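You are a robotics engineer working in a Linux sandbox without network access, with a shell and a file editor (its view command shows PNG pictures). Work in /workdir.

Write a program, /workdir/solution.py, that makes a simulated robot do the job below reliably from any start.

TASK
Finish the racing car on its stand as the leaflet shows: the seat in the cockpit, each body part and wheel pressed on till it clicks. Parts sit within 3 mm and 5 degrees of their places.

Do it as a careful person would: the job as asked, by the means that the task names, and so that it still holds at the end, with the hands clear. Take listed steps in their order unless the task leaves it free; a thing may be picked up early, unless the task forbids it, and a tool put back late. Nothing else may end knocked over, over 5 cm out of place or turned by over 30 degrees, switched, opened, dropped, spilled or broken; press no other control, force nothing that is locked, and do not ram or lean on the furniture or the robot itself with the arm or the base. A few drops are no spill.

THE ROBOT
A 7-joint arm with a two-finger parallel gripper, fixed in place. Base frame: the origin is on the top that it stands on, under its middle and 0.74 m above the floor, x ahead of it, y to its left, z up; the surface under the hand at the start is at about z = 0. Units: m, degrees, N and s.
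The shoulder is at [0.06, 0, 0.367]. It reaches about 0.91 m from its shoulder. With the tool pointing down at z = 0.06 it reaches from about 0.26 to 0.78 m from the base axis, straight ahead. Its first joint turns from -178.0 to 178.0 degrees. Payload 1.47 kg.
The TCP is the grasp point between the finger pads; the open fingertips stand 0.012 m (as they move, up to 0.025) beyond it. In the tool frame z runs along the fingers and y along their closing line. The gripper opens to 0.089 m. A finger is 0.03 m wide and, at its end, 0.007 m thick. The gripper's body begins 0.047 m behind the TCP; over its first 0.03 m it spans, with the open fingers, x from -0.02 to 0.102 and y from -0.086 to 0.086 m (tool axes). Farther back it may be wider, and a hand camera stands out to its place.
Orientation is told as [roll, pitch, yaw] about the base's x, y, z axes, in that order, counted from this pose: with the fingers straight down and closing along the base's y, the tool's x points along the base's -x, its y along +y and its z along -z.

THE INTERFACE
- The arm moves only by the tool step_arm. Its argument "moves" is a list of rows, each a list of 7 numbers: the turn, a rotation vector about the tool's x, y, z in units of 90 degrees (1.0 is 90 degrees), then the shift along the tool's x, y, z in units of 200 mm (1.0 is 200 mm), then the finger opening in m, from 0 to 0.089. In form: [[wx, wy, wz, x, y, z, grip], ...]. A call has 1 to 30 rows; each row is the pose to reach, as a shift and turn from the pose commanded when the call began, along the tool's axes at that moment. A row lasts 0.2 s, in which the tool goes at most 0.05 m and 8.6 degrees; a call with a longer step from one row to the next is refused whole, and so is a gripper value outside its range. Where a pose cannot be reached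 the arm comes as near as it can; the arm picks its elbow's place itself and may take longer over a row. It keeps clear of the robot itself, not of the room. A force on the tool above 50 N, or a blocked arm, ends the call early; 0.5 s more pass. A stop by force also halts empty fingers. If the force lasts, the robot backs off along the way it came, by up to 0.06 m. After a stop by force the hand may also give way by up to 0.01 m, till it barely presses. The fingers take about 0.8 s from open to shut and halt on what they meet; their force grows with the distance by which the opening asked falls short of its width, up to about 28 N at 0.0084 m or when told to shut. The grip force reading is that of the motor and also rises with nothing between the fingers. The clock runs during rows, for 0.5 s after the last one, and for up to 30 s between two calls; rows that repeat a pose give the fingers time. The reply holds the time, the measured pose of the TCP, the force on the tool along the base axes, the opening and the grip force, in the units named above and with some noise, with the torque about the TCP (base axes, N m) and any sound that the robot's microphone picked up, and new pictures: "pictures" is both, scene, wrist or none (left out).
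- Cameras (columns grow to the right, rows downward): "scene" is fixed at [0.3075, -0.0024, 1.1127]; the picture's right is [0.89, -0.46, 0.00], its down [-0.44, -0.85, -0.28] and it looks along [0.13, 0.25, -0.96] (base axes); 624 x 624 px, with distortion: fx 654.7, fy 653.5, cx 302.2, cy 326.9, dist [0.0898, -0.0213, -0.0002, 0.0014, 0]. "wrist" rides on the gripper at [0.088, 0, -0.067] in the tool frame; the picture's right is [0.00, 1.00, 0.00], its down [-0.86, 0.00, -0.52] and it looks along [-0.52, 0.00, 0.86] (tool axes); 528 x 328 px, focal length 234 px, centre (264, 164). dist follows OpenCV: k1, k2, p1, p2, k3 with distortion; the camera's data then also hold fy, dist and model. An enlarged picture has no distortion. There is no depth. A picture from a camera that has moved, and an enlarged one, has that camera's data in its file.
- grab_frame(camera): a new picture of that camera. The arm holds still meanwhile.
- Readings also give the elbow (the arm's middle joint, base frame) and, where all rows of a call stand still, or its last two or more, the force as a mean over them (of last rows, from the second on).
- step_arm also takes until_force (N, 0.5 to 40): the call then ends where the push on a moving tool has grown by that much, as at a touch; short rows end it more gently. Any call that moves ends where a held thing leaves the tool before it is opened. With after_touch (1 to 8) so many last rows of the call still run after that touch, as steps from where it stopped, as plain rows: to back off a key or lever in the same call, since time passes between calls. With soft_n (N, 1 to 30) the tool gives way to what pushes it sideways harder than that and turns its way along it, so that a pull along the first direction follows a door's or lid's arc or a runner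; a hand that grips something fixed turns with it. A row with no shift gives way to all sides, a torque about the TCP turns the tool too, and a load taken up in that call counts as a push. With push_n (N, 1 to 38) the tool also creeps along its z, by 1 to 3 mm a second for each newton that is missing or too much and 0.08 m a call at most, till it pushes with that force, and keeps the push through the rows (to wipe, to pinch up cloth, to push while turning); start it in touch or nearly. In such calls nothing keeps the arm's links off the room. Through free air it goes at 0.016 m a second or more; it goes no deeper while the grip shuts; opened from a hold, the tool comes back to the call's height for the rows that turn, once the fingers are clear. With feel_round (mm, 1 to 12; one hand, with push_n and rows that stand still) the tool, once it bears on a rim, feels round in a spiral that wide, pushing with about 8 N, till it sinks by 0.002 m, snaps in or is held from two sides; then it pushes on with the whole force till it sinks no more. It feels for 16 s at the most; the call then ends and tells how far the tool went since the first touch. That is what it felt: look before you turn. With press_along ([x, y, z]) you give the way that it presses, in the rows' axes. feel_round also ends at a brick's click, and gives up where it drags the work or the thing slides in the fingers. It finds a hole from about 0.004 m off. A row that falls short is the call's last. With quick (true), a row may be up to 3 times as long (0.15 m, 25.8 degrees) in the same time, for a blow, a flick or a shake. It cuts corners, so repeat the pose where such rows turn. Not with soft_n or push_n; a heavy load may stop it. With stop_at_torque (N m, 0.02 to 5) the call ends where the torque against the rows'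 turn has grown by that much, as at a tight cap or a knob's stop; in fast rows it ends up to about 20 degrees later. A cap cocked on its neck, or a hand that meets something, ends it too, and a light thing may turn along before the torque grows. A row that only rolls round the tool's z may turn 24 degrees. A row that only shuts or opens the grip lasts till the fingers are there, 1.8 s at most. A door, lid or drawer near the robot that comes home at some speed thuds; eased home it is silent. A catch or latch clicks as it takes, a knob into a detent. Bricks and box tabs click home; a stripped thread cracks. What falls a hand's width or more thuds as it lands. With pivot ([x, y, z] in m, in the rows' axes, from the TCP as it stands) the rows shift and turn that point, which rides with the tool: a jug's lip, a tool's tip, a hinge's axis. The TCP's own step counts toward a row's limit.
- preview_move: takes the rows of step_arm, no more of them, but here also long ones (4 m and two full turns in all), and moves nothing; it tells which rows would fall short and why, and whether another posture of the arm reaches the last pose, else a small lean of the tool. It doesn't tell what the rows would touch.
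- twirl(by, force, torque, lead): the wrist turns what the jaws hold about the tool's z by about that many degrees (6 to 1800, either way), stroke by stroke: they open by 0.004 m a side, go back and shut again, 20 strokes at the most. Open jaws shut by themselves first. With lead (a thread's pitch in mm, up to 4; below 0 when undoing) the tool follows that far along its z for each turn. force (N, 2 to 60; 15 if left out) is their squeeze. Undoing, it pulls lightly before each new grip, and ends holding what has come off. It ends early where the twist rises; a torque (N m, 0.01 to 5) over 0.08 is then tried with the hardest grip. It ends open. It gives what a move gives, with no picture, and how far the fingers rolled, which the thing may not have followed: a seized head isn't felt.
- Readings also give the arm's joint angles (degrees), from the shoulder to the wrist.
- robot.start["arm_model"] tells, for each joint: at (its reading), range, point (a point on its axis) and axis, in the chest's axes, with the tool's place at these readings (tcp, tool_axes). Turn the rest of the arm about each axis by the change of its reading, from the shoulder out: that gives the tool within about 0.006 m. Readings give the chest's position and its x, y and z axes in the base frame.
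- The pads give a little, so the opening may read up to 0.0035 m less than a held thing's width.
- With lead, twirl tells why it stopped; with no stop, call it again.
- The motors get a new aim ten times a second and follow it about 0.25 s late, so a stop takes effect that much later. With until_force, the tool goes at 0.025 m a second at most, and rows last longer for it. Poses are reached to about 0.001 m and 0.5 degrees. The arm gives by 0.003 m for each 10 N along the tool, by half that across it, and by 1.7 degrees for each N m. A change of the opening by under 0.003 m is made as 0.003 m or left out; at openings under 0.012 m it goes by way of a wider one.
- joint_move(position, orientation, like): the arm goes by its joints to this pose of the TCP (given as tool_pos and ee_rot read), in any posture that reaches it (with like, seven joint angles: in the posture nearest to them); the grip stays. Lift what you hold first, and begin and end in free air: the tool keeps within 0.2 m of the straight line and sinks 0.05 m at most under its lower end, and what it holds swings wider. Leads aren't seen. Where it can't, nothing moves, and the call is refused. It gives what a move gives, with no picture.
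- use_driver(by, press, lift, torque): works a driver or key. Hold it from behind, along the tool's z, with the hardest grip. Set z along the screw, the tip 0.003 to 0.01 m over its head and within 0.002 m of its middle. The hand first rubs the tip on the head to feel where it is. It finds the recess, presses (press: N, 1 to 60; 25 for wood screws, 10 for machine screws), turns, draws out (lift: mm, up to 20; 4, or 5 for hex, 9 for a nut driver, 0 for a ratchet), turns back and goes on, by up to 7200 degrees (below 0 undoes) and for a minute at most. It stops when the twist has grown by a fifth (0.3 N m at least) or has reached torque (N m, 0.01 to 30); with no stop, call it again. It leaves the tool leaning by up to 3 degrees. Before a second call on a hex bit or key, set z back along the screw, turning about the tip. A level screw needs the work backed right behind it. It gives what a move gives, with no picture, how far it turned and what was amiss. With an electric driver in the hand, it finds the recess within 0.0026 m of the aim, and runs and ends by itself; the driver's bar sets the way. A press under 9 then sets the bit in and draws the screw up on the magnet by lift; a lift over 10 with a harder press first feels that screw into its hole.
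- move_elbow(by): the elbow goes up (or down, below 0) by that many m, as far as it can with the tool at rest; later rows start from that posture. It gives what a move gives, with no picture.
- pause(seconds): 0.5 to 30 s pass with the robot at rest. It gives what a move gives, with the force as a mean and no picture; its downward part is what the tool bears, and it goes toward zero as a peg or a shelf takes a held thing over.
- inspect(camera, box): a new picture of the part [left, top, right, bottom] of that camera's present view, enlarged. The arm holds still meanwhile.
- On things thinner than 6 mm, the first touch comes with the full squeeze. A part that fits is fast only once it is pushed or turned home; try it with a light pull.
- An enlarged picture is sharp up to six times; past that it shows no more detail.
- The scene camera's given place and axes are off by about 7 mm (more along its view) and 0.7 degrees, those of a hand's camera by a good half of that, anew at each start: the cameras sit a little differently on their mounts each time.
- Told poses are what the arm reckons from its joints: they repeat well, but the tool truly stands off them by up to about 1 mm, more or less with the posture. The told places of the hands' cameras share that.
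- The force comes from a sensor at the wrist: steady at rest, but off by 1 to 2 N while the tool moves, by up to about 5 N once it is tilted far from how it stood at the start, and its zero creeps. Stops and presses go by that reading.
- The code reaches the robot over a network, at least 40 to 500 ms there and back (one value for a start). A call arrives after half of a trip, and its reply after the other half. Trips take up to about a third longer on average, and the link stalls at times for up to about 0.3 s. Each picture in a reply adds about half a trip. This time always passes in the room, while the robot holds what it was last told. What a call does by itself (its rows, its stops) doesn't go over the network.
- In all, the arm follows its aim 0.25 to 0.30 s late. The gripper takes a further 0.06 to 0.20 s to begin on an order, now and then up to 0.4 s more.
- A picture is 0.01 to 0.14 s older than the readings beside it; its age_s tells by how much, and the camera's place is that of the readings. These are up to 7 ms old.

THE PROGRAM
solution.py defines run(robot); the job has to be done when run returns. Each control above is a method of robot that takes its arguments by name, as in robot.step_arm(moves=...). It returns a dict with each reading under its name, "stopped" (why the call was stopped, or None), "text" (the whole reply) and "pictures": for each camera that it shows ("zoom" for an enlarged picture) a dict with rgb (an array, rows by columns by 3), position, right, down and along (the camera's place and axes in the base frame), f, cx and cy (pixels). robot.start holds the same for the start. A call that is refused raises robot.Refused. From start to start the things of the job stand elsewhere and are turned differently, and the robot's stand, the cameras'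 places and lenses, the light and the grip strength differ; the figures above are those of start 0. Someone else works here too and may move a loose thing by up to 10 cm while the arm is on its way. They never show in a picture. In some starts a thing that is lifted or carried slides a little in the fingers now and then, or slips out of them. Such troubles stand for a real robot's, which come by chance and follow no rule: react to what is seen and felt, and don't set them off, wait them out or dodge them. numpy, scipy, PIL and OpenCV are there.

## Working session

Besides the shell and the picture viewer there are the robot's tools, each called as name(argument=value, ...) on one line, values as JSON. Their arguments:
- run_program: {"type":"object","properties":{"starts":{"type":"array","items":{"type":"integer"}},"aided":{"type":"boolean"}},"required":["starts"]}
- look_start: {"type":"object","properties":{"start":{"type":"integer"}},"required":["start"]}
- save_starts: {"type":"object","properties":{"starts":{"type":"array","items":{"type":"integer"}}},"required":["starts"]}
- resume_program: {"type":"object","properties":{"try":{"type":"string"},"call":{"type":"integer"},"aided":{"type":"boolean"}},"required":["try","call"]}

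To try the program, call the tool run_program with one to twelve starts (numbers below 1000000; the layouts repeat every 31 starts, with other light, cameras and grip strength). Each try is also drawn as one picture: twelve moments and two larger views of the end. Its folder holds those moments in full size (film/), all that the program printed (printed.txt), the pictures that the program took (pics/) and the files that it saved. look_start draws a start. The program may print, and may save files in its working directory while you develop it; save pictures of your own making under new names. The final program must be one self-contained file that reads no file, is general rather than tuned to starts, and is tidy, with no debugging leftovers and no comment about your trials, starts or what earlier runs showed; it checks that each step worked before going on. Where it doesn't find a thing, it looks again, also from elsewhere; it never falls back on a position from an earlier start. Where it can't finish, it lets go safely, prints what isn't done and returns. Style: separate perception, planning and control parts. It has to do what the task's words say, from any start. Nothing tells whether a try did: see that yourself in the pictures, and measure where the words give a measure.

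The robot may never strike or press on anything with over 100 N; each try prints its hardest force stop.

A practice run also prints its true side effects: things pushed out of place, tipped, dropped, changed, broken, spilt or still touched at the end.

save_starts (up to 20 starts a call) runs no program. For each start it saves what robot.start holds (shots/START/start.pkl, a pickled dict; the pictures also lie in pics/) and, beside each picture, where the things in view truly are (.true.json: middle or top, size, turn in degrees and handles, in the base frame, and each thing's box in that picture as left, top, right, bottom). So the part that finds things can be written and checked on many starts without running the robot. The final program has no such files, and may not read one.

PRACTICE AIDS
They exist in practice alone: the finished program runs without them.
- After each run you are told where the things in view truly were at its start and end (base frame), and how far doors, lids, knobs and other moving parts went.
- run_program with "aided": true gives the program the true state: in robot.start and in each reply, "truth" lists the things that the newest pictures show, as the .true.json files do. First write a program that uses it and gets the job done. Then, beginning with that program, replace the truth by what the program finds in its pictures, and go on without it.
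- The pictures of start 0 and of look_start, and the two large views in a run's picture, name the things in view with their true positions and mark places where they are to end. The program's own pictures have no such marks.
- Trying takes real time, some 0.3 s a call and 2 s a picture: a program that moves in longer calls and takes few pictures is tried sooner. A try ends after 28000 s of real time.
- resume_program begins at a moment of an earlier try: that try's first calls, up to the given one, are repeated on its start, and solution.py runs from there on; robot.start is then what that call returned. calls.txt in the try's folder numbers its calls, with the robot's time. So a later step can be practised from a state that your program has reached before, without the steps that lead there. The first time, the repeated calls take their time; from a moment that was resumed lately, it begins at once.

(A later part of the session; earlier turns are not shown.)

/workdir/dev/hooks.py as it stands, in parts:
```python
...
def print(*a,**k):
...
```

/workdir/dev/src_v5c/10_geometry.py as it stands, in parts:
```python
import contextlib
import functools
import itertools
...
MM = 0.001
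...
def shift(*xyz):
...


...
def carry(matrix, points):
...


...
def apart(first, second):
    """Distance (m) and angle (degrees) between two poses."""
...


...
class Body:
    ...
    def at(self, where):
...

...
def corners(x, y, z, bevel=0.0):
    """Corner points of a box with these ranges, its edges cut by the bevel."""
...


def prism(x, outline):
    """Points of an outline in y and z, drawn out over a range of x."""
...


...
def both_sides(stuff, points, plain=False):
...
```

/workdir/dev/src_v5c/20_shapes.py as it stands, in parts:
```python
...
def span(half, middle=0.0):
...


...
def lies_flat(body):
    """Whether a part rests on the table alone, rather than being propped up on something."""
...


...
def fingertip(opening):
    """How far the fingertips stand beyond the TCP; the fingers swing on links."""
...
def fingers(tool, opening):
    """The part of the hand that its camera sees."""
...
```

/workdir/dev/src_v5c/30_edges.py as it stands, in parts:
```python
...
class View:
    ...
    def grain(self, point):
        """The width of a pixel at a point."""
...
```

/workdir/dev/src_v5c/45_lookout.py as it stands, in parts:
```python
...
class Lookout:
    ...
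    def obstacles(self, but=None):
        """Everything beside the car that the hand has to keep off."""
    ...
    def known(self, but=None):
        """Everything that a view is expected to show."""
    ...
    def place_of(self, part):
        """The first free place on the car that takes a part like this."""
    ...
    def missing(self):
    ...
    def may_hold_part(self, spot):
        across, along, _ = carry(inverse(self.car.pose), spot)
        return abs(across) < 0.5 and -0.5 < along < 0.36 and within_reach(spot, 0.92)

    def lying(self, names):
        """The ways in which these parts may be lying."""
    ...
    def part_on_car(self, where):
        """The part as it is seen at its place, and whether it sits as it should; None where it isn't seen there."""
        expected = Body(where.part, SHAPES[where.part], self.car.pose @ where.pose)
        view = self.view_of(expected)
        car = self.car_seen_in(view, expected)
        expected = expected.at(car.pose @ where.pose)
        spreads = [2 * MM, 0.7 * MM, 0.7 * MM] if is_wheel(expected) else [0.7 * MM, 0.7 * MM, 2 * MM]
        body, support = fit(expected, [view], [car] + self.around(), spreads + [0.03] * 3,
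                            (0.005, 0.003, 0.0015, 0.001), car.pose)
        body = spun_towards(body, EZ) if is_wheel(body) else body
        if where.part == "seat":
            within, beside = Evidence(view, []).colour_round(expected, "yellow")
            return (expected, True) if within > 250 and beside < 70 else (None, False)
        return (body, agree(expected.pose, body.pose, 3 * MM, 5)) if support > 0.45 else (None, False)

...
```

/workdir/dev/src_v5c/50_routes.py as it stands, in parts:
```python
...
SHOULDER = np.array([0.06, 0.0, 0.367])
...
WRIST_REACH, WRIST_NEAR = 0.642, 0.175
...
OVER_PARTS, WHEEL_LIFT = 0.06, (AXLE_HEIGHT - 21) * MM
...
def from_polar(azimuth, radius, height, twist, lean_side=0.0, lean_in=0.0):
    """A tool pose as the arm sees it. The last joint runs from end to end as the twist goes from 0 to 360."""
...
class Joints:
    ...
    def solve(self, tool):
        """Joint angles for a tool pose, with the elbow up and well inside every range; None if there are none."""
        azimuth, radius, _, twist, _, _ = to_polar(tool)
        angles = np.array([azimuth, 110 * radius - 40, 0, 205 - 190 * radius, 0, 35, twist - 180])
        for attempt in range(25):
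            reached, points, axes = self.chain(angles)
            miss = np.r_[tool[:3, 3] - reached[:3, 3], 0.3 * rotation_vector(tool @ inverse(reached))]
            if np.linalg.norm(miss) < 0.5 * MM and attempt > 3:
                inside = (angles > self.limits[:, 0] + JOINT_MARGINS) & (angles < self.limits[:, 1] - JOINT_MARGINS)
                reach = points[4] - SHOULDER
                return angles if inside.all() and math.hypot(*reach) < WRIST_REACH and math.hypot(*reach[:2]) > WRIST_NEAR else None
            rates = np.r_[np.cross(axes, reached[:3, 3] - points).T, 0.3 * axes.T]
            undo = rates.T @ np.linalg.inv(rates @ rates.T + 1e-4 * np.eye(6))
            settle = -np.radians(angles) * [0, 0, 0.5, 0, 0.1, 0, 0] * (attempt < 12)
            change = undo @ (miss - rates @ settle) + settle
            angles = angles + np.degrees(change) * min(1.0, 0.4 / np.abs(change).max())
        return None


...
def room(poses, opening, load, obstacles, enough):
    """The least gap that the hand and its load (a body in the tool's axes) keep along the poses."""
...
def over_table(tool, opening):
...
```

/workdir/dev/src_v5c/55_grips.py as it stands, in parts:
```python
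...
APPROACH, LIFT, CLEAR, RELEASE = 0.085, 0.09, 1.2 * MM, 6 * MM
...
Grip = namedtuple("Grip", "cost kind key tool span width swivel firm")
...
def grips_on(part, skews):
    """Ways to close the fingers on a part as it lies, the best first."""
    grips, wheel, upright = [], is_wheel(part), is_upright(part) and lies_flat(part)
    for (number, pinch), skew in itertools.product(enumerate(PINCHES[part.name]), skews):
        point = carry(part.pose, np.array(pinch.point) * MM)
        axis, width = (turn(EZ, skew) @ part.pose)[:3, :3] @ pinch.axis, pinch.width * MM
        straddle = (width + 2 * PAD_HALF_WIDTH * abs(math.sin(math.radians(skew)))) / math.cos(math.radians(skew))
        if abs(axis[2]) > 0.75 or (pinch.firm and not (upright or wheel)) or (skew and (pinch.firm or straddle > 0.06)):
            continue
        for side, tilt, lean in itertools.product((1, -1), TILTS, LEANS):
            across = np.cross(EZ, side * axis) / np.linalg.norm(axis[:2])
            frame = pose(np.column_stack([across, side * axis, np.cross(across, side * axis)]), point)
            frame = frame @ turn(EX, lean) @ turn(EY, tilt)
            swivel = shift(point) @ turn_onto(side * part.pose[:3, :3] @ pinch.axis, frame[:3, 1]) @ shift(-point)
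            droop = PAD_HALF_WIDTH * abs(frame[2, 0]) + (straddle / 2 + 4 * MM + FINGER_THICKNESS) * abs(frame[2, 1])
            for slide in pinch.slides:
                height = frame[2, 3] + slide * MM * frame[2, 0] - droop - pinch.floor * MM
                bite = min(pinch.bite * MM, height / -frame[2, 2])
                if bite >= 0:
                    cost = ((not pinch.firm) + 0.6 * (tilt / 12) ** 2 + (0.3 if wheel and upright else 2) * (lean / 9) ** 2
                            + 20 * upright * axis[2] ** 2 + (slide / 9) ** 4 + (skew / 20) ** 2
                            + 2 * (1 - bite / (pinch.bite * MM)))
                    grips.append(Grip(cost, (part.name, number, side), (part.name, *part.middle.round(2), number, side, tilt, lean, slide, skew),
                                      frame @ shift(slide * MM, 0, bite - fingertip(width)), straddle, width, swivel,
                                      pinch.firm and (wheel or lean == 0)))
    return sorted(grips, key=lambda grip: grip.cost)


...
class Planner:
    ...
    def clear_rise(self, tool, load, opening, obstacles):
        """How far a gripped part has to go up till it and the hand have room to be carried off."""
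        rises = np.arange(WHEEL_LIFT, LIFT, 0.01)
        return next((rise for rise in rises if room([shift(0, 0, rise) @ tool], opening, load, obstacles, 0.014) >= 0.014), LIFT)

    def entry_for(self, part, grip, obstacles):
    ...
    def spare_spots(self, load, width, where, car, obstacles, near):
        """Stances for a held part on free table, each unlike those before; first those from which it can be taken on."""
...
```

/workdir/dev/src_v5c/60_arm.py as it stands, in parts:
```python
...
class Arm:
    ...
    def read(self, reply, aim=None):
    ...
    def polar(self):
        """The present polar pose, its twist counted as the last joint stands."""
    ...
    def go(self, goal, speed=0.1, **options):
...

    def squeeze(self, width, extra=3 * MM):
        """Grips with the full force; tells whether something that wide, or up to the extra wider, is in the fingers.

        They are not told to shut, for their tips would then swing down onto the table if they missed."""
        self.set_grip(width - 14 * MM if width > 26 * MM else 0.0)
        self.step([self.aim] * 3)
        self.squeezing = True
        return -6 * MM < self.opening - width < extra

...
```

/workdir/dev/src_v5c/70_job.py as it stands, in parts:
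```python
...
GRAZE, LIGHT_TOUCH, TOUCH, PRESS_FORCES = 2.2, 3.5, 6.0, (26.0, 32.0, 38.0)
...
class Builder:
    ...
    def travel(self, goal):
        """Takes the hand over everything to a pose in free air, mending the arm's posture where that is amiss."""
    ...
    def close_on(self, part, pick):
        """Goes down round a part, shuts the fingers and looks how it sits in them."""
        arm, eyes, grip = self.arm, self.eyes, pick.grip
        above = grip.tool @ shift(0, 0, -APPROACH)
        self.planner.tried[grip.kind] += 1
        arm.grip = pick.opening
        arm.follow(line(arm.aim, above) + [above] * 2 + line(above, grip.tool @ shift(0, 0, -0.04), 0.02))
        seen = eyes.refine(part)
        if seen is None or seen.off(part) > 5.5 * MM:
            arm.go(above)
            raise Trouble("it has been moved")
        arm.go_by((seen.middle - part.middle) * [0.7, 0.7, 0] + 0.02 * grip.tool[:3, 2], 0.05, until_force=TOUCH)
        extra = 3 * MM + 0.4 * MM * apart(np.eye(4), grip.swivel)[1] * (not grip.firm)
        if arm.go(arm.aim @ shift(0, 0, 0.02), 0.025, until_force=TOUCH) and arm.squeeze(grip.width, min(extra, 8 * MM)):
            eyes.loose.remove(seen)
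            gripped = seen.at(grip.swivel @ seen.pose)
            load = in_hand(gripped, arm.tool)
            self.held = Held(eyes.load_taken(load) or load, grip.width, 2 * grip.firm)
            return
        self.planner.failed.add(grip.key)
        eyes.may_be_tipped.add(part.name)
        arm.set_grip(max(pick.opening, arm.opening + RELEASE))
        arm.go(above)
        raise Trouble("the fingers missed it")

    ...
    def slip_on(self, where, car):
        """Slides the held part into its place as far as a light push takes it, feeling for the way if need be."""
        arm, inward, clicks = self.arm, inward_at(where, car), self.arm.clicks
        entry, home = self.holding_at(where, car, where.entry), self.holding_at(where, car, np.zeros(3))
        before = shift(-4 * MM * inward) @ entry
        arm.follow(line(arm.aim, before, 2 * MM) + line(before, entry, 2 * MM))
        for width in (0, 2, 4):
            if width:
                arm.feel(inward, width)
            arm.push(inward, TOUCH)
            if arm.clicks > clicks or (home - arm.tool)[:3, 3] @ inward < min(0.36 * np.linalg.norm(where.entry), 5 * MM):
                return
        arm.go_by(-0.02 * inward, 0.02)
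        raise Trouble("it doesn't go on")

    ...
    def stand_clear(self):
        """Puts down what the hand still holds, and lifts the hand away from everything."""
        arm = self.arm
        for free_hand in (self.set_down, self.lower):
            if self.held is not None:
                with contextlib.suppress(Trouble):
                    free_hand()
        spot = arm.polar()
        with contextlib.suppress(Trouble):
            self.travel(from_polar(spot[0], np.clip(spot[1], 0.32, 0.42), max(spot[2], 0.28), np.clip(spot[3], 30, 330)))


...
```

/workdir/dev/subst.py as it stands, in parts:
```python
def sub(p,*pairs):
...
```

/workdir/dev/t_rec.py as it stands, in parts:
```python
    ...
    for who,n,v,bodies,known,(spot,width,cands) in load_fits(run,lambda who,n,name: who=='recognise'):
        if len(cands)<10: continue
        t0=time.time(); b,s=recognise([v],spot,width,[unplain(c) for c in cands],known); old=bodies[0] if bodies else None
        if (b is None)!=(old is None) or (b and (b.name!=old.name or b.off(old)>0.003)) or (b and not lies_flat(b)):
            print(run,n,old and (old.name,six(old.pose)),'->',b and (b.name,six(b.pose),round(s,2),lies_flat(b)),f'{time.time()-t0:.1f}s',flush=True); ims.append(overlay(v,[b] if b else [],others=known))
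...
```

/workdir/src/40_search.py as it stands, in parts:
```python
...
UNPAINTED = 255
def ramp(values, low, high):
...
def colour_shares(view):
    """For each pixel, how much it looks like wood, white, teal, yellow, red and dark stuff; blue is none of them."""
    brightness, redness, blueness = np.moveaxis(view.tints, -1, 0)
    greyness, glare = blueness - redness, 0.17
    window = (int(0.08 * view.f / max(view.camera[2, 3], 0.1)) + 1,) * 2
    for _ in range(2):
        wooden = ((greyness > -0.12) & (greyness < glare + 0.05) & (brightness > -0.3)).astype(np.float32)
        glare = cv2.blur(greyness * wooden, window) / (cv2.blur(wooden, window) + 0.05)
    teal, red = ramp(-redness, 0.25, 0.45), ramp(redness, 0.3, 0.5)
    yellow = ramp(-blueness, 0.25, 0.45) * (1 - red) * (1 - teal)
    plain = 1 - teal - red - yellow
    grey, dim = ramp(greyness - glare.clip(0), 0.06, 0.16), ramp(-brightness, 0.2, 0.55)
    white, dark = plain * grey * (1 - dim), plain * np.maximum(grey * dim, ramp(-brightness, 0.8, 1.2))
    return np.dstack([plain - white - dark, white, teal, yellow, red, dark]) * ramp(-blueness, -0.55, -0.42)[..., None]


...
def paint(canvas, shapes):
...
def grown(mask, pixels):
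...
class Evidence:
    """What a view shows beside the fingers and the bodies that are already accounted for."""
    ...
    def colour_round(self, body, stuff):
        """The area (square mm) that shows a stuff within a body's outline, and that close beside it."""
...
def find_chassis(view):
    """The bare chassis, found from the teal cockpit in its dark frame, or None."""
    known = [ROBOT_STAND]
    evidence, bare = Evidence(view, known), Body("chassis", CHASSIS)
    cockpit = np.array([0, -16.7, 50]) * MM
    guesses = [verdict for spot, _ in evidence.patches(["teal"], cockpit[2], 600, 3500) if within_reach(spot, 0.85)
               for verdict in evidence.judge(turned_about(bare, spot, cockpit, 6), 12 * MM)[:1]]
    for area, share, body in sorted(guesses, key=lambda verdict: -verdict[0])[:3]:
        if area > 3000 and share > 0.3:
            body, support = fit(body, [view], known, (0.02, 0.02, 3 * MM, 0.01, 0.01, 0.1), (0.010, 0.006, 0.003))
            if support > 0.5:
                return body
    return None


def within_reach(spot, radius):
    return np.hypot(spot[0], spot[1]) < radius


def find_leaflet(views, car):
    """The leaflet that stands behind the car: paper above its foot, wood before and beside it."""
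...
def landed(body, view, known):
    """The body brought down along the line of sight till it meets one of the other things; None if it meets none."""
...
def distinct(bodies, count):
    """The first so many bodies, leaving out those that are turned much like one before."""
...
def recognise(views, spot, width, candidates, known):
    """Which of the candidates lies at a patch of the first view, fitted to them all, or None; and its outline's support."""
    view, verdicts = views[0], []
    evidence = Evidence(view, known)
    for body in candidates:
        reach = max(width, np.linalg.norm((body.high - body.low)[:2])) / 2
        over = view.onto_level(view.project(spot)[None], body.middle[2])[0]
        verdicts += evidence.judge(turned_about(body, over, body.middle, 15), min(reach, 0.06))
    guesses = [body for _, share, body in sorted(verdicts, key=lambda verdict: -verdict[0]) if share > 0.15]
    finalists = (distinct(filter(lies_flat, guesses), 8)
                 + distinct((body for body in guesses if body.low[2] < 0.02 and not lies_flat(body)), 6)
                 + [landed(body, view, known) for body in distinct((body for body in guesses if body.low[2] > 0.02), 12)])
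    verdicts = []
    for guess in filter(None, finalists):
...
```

View /workdir/v/a.png

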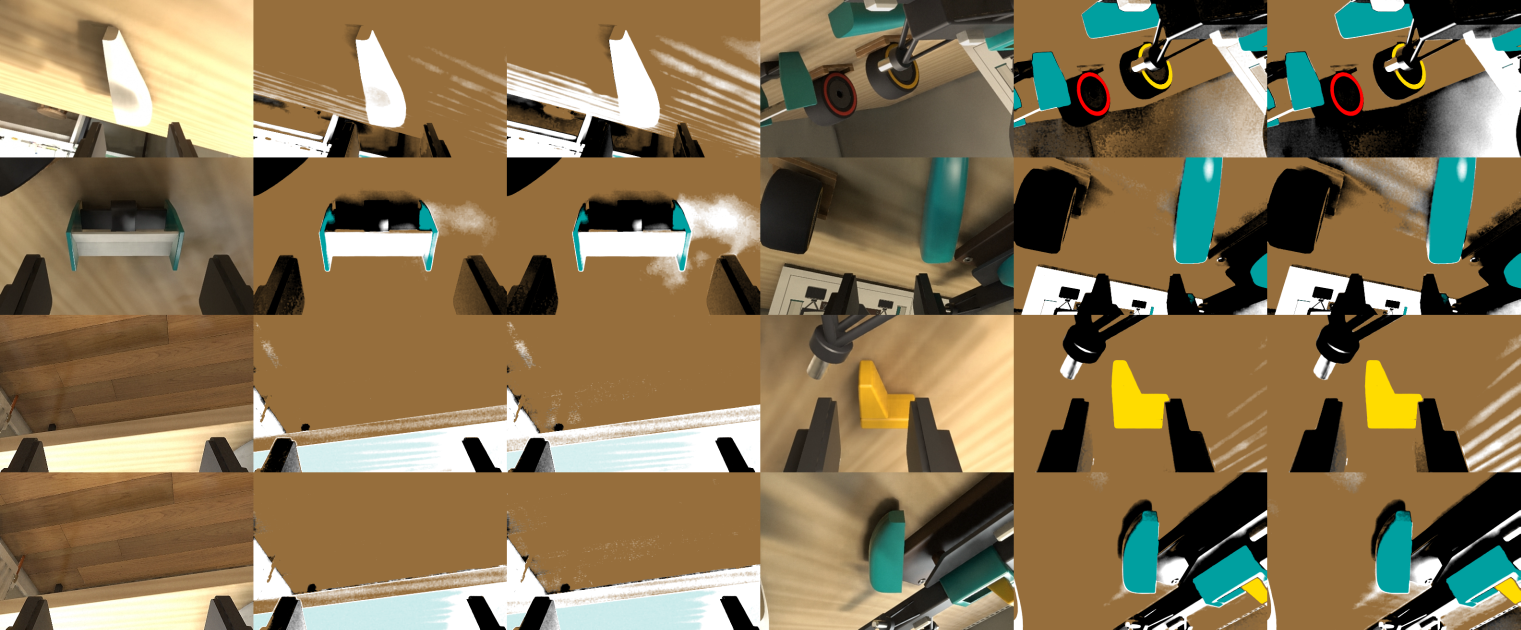

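```bash
cd /workdir; python3 - <<'E'
exec(open('dev/subst.py').read())
sub('src/40_search.py',('''    grey, dim = ramp(greyness - glare.clip(0), 0.06, 0.16), ramp(-brightness, 0.2, 0.55)
''','''    overexposed = ramp(view.rgb[..., 0], 225, 250)
    grey, dim = ramp(greyness - glare.clip(0) - 0.06 * overexposed, 0.06, 0.16), ramp(-brightness, 0.2, 0.55)
'''))
E
cd dev; sed -i 's/if len(cands)<10: continue/pass/; s/ or (b and not lies_flat(b)):/:/' t_rec.py; (timeout 280 python3 t_white.py; cp ../v/a.png ../v/b.png) & timeout 550 python3 t_rec.py 043_start26 047_start34 047_start38 047_start31 049_start3 | cut -c1-250; wait
```

```text
[(np.float64(0.063), ('043_start25', 92)), (np.float64(0.045), ('049_start3', 144)), (np.float64(0.035), ('047_start34', 72)), (np.float64(0.033), ('040_start2', 1004)), (np.float64(0.028), ('043_start26', 50)), (np.float64(0.014), ('040_start2', 794)), (np.float64(0.014), ('044_start24', 140)), (np.float64(0.014), ('047_start34', 40)), (np.float64(0.011), ('051_start5', 116))]
047_start38 72 ('front wheel', array([ 194.6,  289.2,   11.3,  107.5,   50.5, -101.2])) -> ('front wheel', array([194.6, 289.2,  11.3, -61.1,  63.2,  72.8]), np.float64(0.96), False) 1.1s
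049_start3 68 None -> ('cowl', array([521.7, 263.8,  50.5,  84.7, -36.1, -36. ]), np.float64(0.84), True) 5.6s
049_start3 78 None -> ('cowl', array([521.3, 263.5,  50.5,  84.6, -36.1, -35.9]), np.float64(0.84), True) 6.3s
049_start3 87 None -> ('cowl', array([521.5, 263.4,  50.5,  84.7, -35.9, -35.9]), np.float64(0.84), True) 6.3s
049_start3 146 None -> ('spoiler', array([617.1, 355.8,  12.4,  74.7,  58.2,  61.1]), np.float64(0.47), True) 6.4s
049_start3 178 ('front wheel', array([162.5, 315.8,  10.5, -47.4,  82. ,  46.4])) -> ('front wheel', array([162.5, 315.8,  10.5, -24.7,  88.5,  23.3]), np.float64(0.98), True) 1.7s
049_start3 182 ('front wheel', array([507.2, 197.9,  10.7, -22.8,  87.8,  23.5])) -> ('front wheel', array([507.2, 197.9,  10.7, -90.2,  52.2,  90.7]), np.float64(1.0), True) 1.7s
049_start3 195 ('rear wheel', array([522.2, 387.4,  21.3,   0.2,  46.5, 173.6])) -> ('rear wheel', array([522.2, 387.3,  21.3,   0.1,  -0. , 179.7]), np.float64(0.97), True) 1.7s
```

View /workdir/v/b.png

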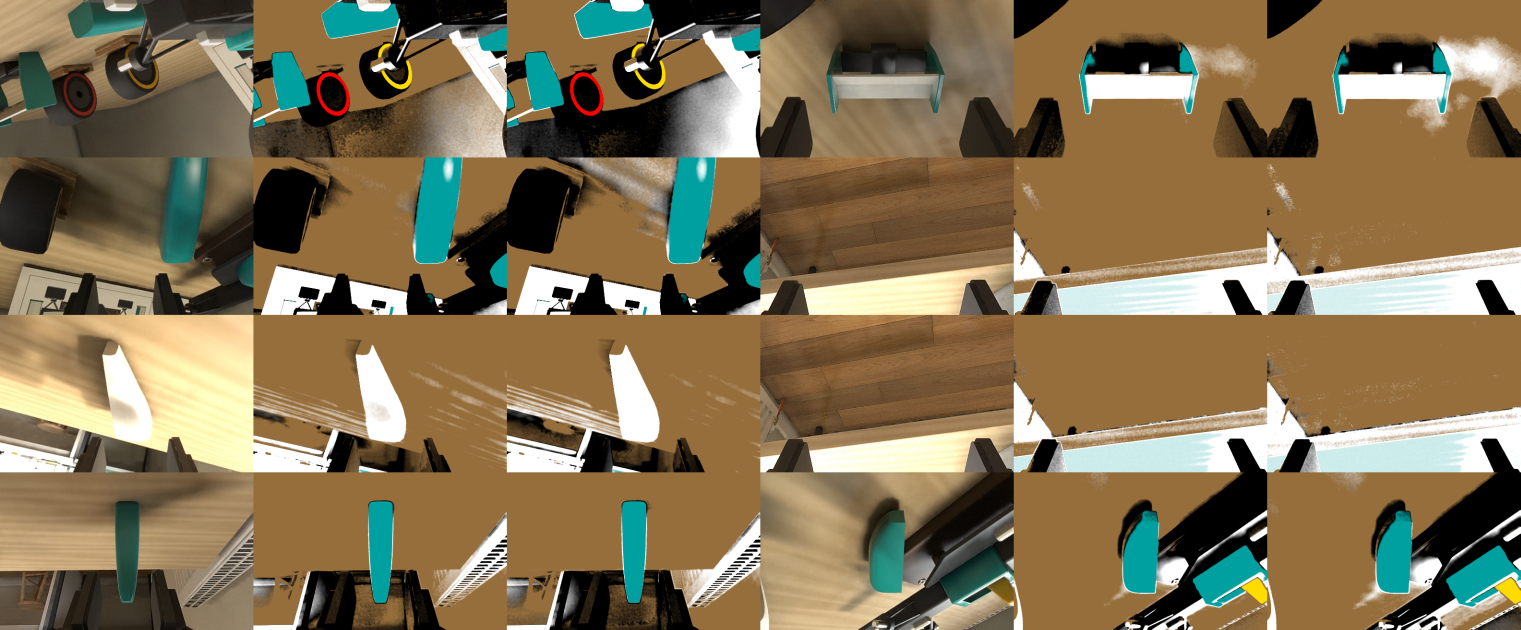

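```bash
cd /workdir; python3 - <<'E'
exec(open('dev/subst.py').read())
sub('src/45_lookout.py',('and within_reach(spot, 0.92)','and 0.16 < math.hypot(*spot[:2]) < 0.92'))
sub('src/40_search.py',('''def within_reach(spot, radius):
    return np.hypot(spot[0], spot[1]) < radius


''',''),('if within_reach(spot, 0.85)','if math.hypot(*spot[:2]) < 0.85'))
E
grep -n within_reach src/* dev/hooks.py; cd dev; timeout 500 python3 t_plan.py | tail -15; cd ..; dev/build.sh dev/hooks.py
```

```text
16 pod:(2,1,0,27,0,0) draw10 stage; cone:(0,-1,-12,0,0,0); spoiler:(0,-1,-12,0,0,0); left rear wheel:(0,1,0,0,3,0) [2.1s]
17 pod:(0,1,-12,0,0,0); aerofoil:(1,-1,0,0,-9,0) draw10 stage; spoiler:(0,-1,-12,0,0,0); left front wheel:(0,1,-12,0,-3,0); left rear wheel:(0,-1,-12,0,3,0) [2.5s]
18 pod:(4,1,0,0,0,0) stage; pod:(4,1,0,0,0,0) stage; aerofoil:(0,-1,-12,0,0,0); spoiler:(0,1,12,0,0,0); left front wheel:(0,1,0,0,3,0); left rear wheel:(0,1,0,0,3,0) [2.2s]
19 right side pod: BLOCKER spoiler True; aerofoil: draw15; cone:(0,-1,-24,0,0,0); spoiler:(0,1,12,0,0,0); right rear wheel:(0,-1,0,0,-3,0) [4.3s]
20 cowl:(0,1,-12,0,0,0); spoiler:(0,-1,24,0,0,0); right rear wheel:(0,-1,12,18,9,0) [2.6s]
21 pod:(0,-1,-12,0,0,0); pod:(3,-1,0,0,0,0) stage; aerofoil:(0,1,-12,0,0,0); spoiler:(0,1,12,0,0,0); right rear wheel:(0,-1,0,0,-3,0) [1.7s]
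22 cowl:(3,1,-12,0,0,0) draw5 stage; aerofoil:(1,1,-12,0,0,0) stage; left front wheel:(0,1,-12,0,-3,0); left rear wheel:(0,-1,-12,0,3,0) [2.5s]
23 seat:(0,-1,-12,0,-6,0); pod:(4,1,-24,-9,-9,0) stage; aerofoil:(0,-1,-12,0,0,0); cone:(0,-1,-12,0,0,0); left front wheel:(0,1,-12,0,-3,0); left rear wheel:(1,1,0,18,0,0) [3.6s]
24 pod:(0,1,-12,0,0,0); cowl:(0,1,-24,0,0,0) draw15; left front wheel:(0,1,0,0,3,0) [1.5s]
25 spoiler:(0,1,12,0,0,0); right rear wheel:(0,-1,0,0,-3,0) [1.5s]
26 aerofoil:(0,-1,-12,0,0,0); right rear wheel:(0,-1,0,18,0,0); left rear wheel:(0,1,0,0,3,0) [1.7s]
27 seat:(0,1,0,0,6,0); pod:(3,-1,0,0,0,0) stage; cowl:(0,-1,-12,0,0,0); aerofoil:(0,-1,-12,0,0,0); spoiler:(0,-1,-12,0,0,0); left front wheel:(0,1,-12,0,-3,0); left rear wheel:(0,1,0,-18,0,0) [2.0s]
28 seat:(0,1,0,0,-6,0); pod:(3,-1,-24,9,0,0) stage; aerofoil:(1,1,-12,0,0,0) stage; left front wheel:(0,1,-12,0,-3,0); left rear wheel:(0,1,0,-18,0,0) [2.7s]
29 seat:(0,1,0,0,-6,0); pod:(0,-1,-12,0,0,0) stage; cowl:(0,1,-12,0,0,0); cone:(4,-1,0,0,0,0) draw15 stage; left front wheel:(0,1,0,0,3,0) [2.6s]
30 cowl:(0,-1,-24,0,0,0); spoiler:(0,1,12,0,0,0); left front wheel:(0,1,0,0,3,0); left rear wheel:(0,1,0,0,3,0) [1.8s]
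```

```bash
cd /workdir; awk 'length>120 {print FILENAME":"FNR": "length": "$0}' src/*.py; python3 -m pyflakes --version; python3 -m pycodestyle --version; cat src/*.py > /tmp/all.py; python3 - <<'E'
import ast,re
s=open('/tmp/all.py').read(); t=ast.parse(s)
names=[]
for n in ast.walk(t):
    if isinstance(n,(ast.FunctionDef,ast.ClassDef)): names.append(n.name)
for n in t.body:
    if isinstance(n,ast.Assign):
        for x in ast.walk(n.targets[0]):
            if isinstance(x,ast.Name): names.append(x.id)
print([n for n in names if len(re.findall(r'\b'+n+r'\b',s))<2])
E
```

```text
src/20_shapes.py:72: 124:     *both_sides("teal", prism((26.1, 28.25), [(-7, 0), (9.5, 0), (13.55, 19), (13.6, 40.7), (-13.1, 38.7), (-13.1, 20.2)])),
src/20_shapes.py:187: 125:               corners(span(9), (inner, inner + 7), (tip - 5,)) + corners(span(9), (inner, inner + 14), (tip - 52, tip - 13)),
src/40_search.py:73: 125:         return grown(paint(np.zeros(self.open.shape, np.uint8), shapes), min(1 + 1.5 * MM / self.view.grain(body.middle), 6))
src/40_search.py:121: 121:             stuffs = paint(np.full(size[::-1], UNPAINTED, np.uint8), [((ring - corner) / cell, k) for ring, k in shapes])
src/40_search.py:130: 122:             verdicts.append((score * (grain * cell / MM) ** 2, score / max(shown, 0.35 * inside.sum(), 1), body.at(slid)))
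src/40_search.py:178: 126:     for across, along, step, angles in ((0.3, 0.11, 0.006, np.arange(-14, 15, 2)), (0.01, 0.01, MM, np.arange(-2, 2.1, 0.4))):
src/40_search.py:179: 124:         offsets = np.array(list(itertools.product(np.arange(-across, across, step), np.arange(-along, along, step), [0.0])))
src/40_search.py:218: 129:         if len(chosen) < count and not any(other.name == body.name and apart(other.pose, body.pose)[1] < 40 for other in chosen):
src/40_search.py:224: 124:     """Which of the candidates lies at a patch of the first view, fitted to them all, or None; and its outline's support."""
src/40_search.py:234: 122:                  + [landed(body, view, known) for body in distinct((body for body in guesses if body.low[2] > 0.02), 12)])
src/45_lookout.py:84: 121:         """Forgets the parts that are gone from their spots, and looks closely at anything new while some are missing."""
src/45_lookout.py:124: 122:             body, _ = recognise([close], *max(left, key=lambda patch: patch[1]), self.lying(self.missing()), self.known())
src/50_routes.py:76: 132:                 return angles if inside.all() and math.hypot(*reach) < WRIST_REACH and math.hypot(*reach[:2]) > WRIST_NEAR else None
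src/55_grips.py:113: 123:                     cost = ((not pinch.firm) + 0.6 * (tilt / 12) ** 2 + (0.3 if wheel and upright else 2) * (lean / 9) ** 2
src/55_grips.py:116: 145:                     grips.append(Grip(cost, (part.name, number, side), (part.name, *part.middle.round(2), number, side, tilt, lean, slide, skew),
src/55_grips.py:135: 123:     """The shift that takes the open hand off a part on the table; a leaning hand goes level, lest it tip the part back."""
src/55_grips.py:149: 122:     """Ways to put a held part down, the best first: flat on one of its sides, or on an edge from which it falls there."""
src/55_grips.py:264: 129:         return next((rise for rise in rises if room([shift(0, 0, rise) @ tool], opening, load, obstacles, 0.014) >= 0.014), LIFT)
src/55_grips.py:274: 127:             if gap > CLEAR and over_table(grip.tool, opening) and room(poses[:2], opening, None, [part], 0.5 * MM) >= 0.5 * MM:
src/55_grips.py:317: 121:         """For a part that can't be gripped: poses of the shut hand on top of it, each with a shift that draws it out."""
src/55_grips.py:331: 131:         for (spare, ease), spot, angle in itertools.product(((0.04, 1), (0.015, 3)), spots, (0, 180, 90, -90, 45, -45, 135, -135)):
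src/55_grips.py:340: 121:         """Stances for a held part on free table, each unlike those before; first those from which it can be taken on."""
src/55_grips.py:342: 121:         points = [point for point in carry(car.pose, list(grid)) * [1, 1, 0] if math.dist(point[:2], SHOULDER[:2]) > 0.3]
src/70_job.py:219: 121:         if arm.go(arm.aim @ shift(0, 0, 0.02), 0.025, until_force=TOUCH) and arm.squeeze(grip.width, min(extra, 8 * MM)):
src/70_job.py:294: 126:         for stance in self.planner.spare_spots(load, width, eyes.place_of(load), eyes.car, eyes.obstacles(), arm.tool[:3, 3]):
src/70_job.py:335: 122:             if arm.clicks > clicks or (home - arm.tool)[:3, 3] @ inward < min(0.36 * np.linalg.norm(where.entry), 5 * MM):
src/70_job.py:341: 121:         """Dips a front corner of the seat into the cockpit, feels for the walls there, rights the seat and lowers it."""
src/70_job.py:446: 121:             self.travel(from_polar(spot[0], np.clip(spot[1], 0.32, 0.42), max(spot[2], 0.28), np.clip(spot[3], 30, 330)))
['run']
python3.13: No module named pyflakes
python3.13: No module named pycodestyle
```

```bash
cd /workdir; python3 - <<'E'
exec(open('dev/subst.py').read())
sub('src/10_geometry.py',('''import contextlib
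''','''"""Builds the racing car on its stand, in the order of the leaflet.

The hand's camera is calibrated on the bare chassis, and the loose parts are found by laying their shapes on the
pictures. Each part is looked at again before it is gripped, once it is in the fingers and at its place; it is slid
on with a light push and pressed till it clicks. A part that has been moved, has slipped or has fallen is searched
for, set upright on the table if need be, and taken anew.
"""
import contextlib
'''))
sub('src/20_shapes.py',
('''    *both_sides("teal", prism((26.1, 28.25), [(-7, 0), (9.5, 0), (13.55, 19), (13.6, 40.7), (-13.1, 38.7), (-13.1, 20.2)])),
''','''    *both_sides("teal", prism((26.1, 28.25), [(-7, 0), (9.5, 0), (13.55, 19), (13.6, 40.7), (-13.1, 38.7),
                                              (-13.1, 20.2)])),
'''),
('''              corners(span(9), (inner, inner + 7), (tip - 5,)) + corners(span(9), (inner, inner + 14), (tip - 52, tip - 13)),
''','''              corners(span(9), (inner, inner + 7), (tip - 5,))
              + corners(span(9), (inner, inner + 14), (tip - 52, tip - 13)),
'''))
sub('src/40_search.py',
('''        return grown(paint(np.zeros(self.open.shape, np.uint8), shapes), min(1 + 1.5 * MM / self.view.grain(body.middle), 6))
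''','''        margin = min(1 + 1.5 * MM / self.view.grain(body.middle), 6)
        return grown(paint(np.zeros(self.open.shape, np.uint8), shapes), margin)
'''),
('''            stuffs = paint(np.full(size[::-1], UNPAINTED, np.uint8), [((ring - corner) / cell, k) for ring, k in shapes])
''','''            canvas = np.full(size[::-1], UNPAINTED, np.uint8)
            stuffs = paint(canvas, [((ring - corner) / cell, k) for ring, k in shapes])
'''),
('''            verdicts.append((score * (grain * cell / MM) ** 2, score / max(shown, 0.35 * inside.sum(), 1), body.at(slid)))
''','''            share = score / max(shown, 0.35 * inside.sum(), 1)
            verdicts.append((score * (grain * cell / MM) ** 2, share, body.at(slid)))
'''),
('''    for across, along, step, angles in ((0.3, 0.11, 0.006, np.arange(-14, 15, 2)), (0.01, 0.01, MM, np.arange(-2, 2.1, 0.4))):
        offsets = np.array(list(itertools.product(np.arange(-across, across, step), np.arange(-along, along, step), [0.0])))
''','''    coarse, fine = (0.3, 0.11, 6 * MM, np.arange(-14, 15, 2)), (0.01, 0.01, MM, np.arange(-2, 2.1, 0.4))
    for across, along, step, angles in (coarse, fine):
        offsets = np.array([(x, y, 0) for x in np.arange(-across, across, step) for y in np.arange(-along, along, step)])
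'''.replace("offsets = np.array([(x, y, 0) for x in np.arange(-across, across, step) for y in np.arange(-along, along, step)])","grid = itertools.product(np.arange(-across, across, step), np.arange(-along, along, step), [0.0])\n        offsets = np.array(list(grid))")),
('''        if len(chosen) < count and not any(other.name == body.name and apart(other.pose, body.pose)[1] < 40 for other in chosen):
            chosen.append(body)
''','''        if len(chosen) == count:
            break
        if not any(other.name == body.name and apart(other.pose, body.pose)[1] < 40 for other in chosen):
            chosen.append(body)
'''),
('''    """Which of the candidates lies at a patch of the first view, fitted to them all, or None; and its outline's support."""
''','''    """The candidate that lies at a patch of the first view, fitted to all views, or None; and its support."""
'''),
('''    finalists = (distinct(filter(lies_flat, guesses), 8)
                 + distinct((body for body in guesses if body.low[2] < 0.02 and not lies_flat(body)), 6)
                 + [landed(body, view, known) for body in distinct((body for body in guesses if body.low[2] > 0.02), 12)])
''','''    leaning = (body for body in guesses if body.low[2] < 0.02 and not lies_flat(body))
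    on_top = (body for body in guesses if body.low[2] > 0.02)
    finalists = (distinct(filter(lies_flat, guesses), 8) + distinct(leaning, 6)
                 + [landed(body, view, known) for body in distinct(on_top, 12)])
'''))
sub('src/45_lookout.py',
('''        """Forgets the parts that are gone from their spots, and looks closely at anything new while some are missing."""
''','''        """Forgets the parts that are gone from their spots, and examines anything new while some are missing."""
'''),
('''            body, _ = recognise([close], *max(left, key=lambda patch: patch[1]), self.lying(self.missing()), self.known())
''','''            widest = max(left, key=lambda patch: patch[1])
            body, _ = recognise([close], *widest, self.lying(self.missing()), self.known())
'''),
('''        expected = expected.at(car.pose @ where.pose)
''','''        expected = expected.at(car.pose @ where.pose)
        if where.part == "seat":
            within, beside = Evidence(view, []).colour_round(expected, "yellow")
            return (expected, True) if within > 250 and beside < 70 else (None, False)
'''),
('''        if where.part == "seat":
            within, beside = Evidence(view, []).colour_round(expected, "yellow")
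            return (expected, True) if within > 250 and beside < 70 else (None, False)
        return (body,''','''        return (body,'''))
sub('src/50_routes.py',
('''                reach = points[4] - SHOULDER
                return angles if inside.all() and math.hypot(*reach) < WRIST_REACH and math.hypot(*reach[:2]) > WRIST_NEAR else None
''','''                wrist = points[4] - SHOULDER
                at_ease = math.hypot(*wrist) < WRIST_REACH and math.hypot(*wrist[:2]) > WRIST_NEAR
                return angles if inside.all() and at_ease else None
'''))
sub('src/55_grips.py',
('''                if bite >= 0:
                    cost = ((not pinch.firm) + 0.6 * (tilt / 12) ** 2 + (0.3 if wheel and upright else 2) * (lean / 9) ** 2
                            + 20 * upright * axis[2] ** 2 + (slide / 9) ** 4 + (skew / 20) ** 2
                            + 2 * (1 - bite / (pinch.bite * MM)))
                    grips.append(Grip(cost, (part.name, number, side), (part.name, *part.middle.round(2), number, side, tilt, lean, slide, skew),
                                      frame @ shift(slide * MM, 0, bite - fingertip(width)), straddle, width, swivel,
                                      pinch.firm and (wheel or lean == 0)))
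''','''                if bite < 0:
                    continue
                cost = ((not pinch.firm) + 0.6 * (tilt / 12) ** 2 + (0.3 if wheel and upright else 2) * (lean / 9) ** 2
                        + 20 * upright * axis[2] ** 2 + (slide / 9) ** 4 + (skew / 20) ** 2
                        + 2 * (1 - bite / (pinch.bite * MM)))
                key = (part.name, *part.middle.round(2), number, side, tilt, lean, slide, skew)
                tool = frame @ shift(slide * MM, 0, bite - fingertip(width))
                grips.append(Grip(cost, (part.name, number, side), key, tool, straddle, width, swivel,
                                  pinch.firm and (wheel or lean == 0)))
'''),
('''    """The shift that takes the open hand off a part on the table; a leaning hand goes level, lest it tip the part back."""
''','''    """The shift that takes the open hand off a part on the table; a leaning hand goes level, lest it tip the part."""
'''),
('''    """Ways to put a held part down, the best first: flat on one of its sides, or on an edge from which it falls there."""
''','''    """Ways to put a held part down, the best first: flat on a side, or on an edge from which it falls there."""
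'''),
('''        rises = np.arange(WHEEL_LIFT, LIFT, 0.01)
        return next((rise for rise in rises if room([shift(0, 0, rise) @ tool], opening, load, obstacles, 0.014) >= 0.014), LIFT)
''','''        for rise in np.arange(WHEEL_LIFT, LIFT, 0.01):
            if room([shift(0, 0, rise) @ tool], opening, load, obstacles, 0.014) >= 0.014:
                return rise
        return LIFT
'''),
('''            if gap > CLEAR and over_table(grip.tool, opening) and room(poses[:2], opening, None, [part], 0.5 * MM) >= 0.5 * MM:
''','''            if (gap > CLEAR and over_table(grip.tool, opening)
                    and room(poses[:2], opening, None, [part], 0.5 * MM) >= 0.5 * MM):
'''),
('''        """For a part that can't be gripped: poses of the shut hand on top of it, each with a shift that draws it out."""
''','''        """For a part that can't be gripped: poses of the shut hand on it, each with a shift that draws it out."""
'''),
('''        for (spare, ease), spot, angle in itertools.product(((0.04, 1), (0.015, 3)), spots, (0, 180, 90, -90, 45, -45, 135, -135)):
''','''        angles = 0, 180, 90, -90, 45, -45, 135, -135
        for (spare, ease), spot, angle in itertools.product(((0.04, 1), (0.015, 3)), spots, angles):
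'''),
('''        """Stances for a held part on free table, each unlike those before; first those from which it can be taken on."""
''','''        """Stances for a held part on free table, each unlike those before; first those that lead on."""
'''),
('''        points = [point for point in carry(car.pose, list(grid)) * [1, 1, 0] if math.dist(point[:2], SHOULDER[:2]) > 0.3]
''','''        points = [point * [1, 1, 0] for point in carry(car.pose, list(grid)) if math.dist(point[:2], SHOULDER[:2]) > 0.3]
'''.replace("points = [point * [1, 1, 0] for point in carry(car.pose, list(grid)) if math.dist(point[:2], SHOULDER[:2]) > 0.3]","points = carry(car.pose, list(grid)) * [1, 1, 0]\n        points = [point for point in points if math.dist(point[:2], SHOULDER[:2]) > 0.3]")))
sub('src/70_job.py',
('''        extra = 3 * MM + 0.4 * MM * apart(np.eye(4), grip.swivel)[1] * (not grip.firm)
        if arm.go(arm.aim @ shift(0, 0, 0.02), 0.025, until_force=TOUCH) and arm.squeeze(grip.width, min(extra, 8 * MM)):
''','''        aslant = 0.0 if grip.firm else min(0.4 * apart(np.eye(4), grip.swivel)[1], 5) * MM
        if arm.go(arm.aim @ shift(0, 0, 0.02), 0.025, until_force=TOUCH) and arm.squeeze(grip.width, aslant):
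'''),
('''        for stance in self.planner.spare_spots(load, width, eyes.place_of(load), eyes.car, eyes.obstacles(), arm.tool[:3, 3]):
''','''        where = eyes.place_of(load)
        for stance in self.planner.spare_spots(load, width, where, eyes.car, eyes.obstacles(), arm.tool[:3, 3]):
'''),
('''        before = shift(-4 * MM * inward) @ entry
''','''        before, well_on = shift(-4 * MM * inward) @ entry, min(0.36 * np.linalg.norm(where.entry), 5 * MM)
'''),
('''@ inward < min(0.36 * np.linalg.norm(where.entry), 5 * MM):''','''@ inward < well_on:'''),
('''        """Dips a front corner of the seat into the cockpit, feels for the walls there, rights the seat and lowers it."""
''','''        """Dips a front corner of the seat into the cockpit, feels for the walls, rights the seat and lowers it."""
'''),
('''        spot = arm.polar()
        with contextlib.suppress(Trouble):
            self.travel(from_polar(spot[0], np.clip(spot[1], 0.32, 0.42), max(spot[2], 0.28), np.clip(spot[3], 30, 330)))
''','''        azimuth, radius, height, twist, _, _ = arm.polar()
        with contextlib.suppress(Trouble):
            self.travel(from_polar(azimuth, np.clip(radius, 0.32, 0.42), max(height, 0.28), np.clip(twist, 30, 330)))
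'''))
sub('src/60_arm.py',('''    def squeeze(self, width, extra=3 * MM):
        """Grips with the full force; tells whether something that wide, or up to the extra wider, is in the fingers.
''','''    def squeeze(self, width, aslant=0.0):
        """Grips with the full force; tells whether something that wide, or wider for being aslant, is in the fingers.
'''),('self.opening - width < extra','self.opening - width < 3 * MM + aslant'))
E
awk 'length>120 {print FILENAME":"FNR": "length": "$0}' src/*.py; dev/build.sh dev/hooks.py; sed -n '/def part_on_car/,/def note_mounted/p' src/45_lookout.py; cat dev/sum.sh
```

```text
    def part_on_car(self, where):
        """The part as it is seen at its place, and whether it sits as it should; None where it isn't seen there."""
        expected = Body(where.part, SHAPES[where.part], self.car.pose @ where.pose)
        view = self.view_of(expected)
        car = self.car_seen_in(view, expected)
        expected = expected.at(car.pose @ where.pose)
        if where.part == "seat":
            within, beside = Evidence(view, []).colour_round(expected, "yellow")
            return (expected, True) if within > 250 and beside < 70 else (None, False)
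        spreads = [2 * MM, 0.7 * MM, 0.7 * MM] if is_wheel(expected) else [0.7 * MM, 0.7 * MM, 2 * MM]
        body, support = fit(expected, [view], [car] + self.around(), spreads + [0.03] * 3,
                            (0.005, 0.003, 0.0015, 0.001), car.pose)
        body = spun_towards(body, EZ) if is_wheel(body) else body
        return (body, agree(expected.pose, body.pose, 3 * MM, 5)) if support > 0.45 else (None, False)

    def note_mounted(self, where):
#!/bin/bash
# compact per-run summary
for d in "$@"; do echo "#### $d"; python3 - "$d" <<'P'
import sys,re
L=open(sys.argv[1]+'/log.txt').read().split('\n')
cur=[]; out=[]
for l in L:
    if l.startswith('>>'): cur.append('!'+l[3:].split(':')[-1])
    elif 'heard' in l: cur.append(('h'+l.split('heard:')[1].split('/')[0].strip()[:12]+'@'+(re.search(r"until_force': ([\d]+)",l) or [0,'-'])[1]).replace('snap@26',''))
    elif l.startswith('  feel'): cur.append('f'+l.split()[1])
    elif l.startswith('  set down'): cur.append('SD')
    elif l.startswith('  slid'): cur.append('slid')
    elif l.startswith('  searched'): cur.append('S'+l.split('missing')[1].strip().replace('[]',''))
    elif 'flipped True' in l: cur.append('FLIP')
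    elif l.startswith('  on car'):
        v=[float(x) for x in re.findall(r'-?\d+\.\d*',l)]
        cur.append(('ok' if 'True' in l else 'BAD')+(f'{sum(x*x for x in v[:3])**.5:.1f}/{sum(x*x for x in v[3:])**.5:.1f}' if v else ''))
    elif l.startswith('=='):
        w=l[3:].split(' call ')[0]; out.append(''.join(x[0] for x in w.split()[:-1])+('' if w.endswith('True') else ' FAILED')+'['+' '.join(cur)+']'); cur=[]
print(' '.join(out),' '.join(cur))
P
done
```

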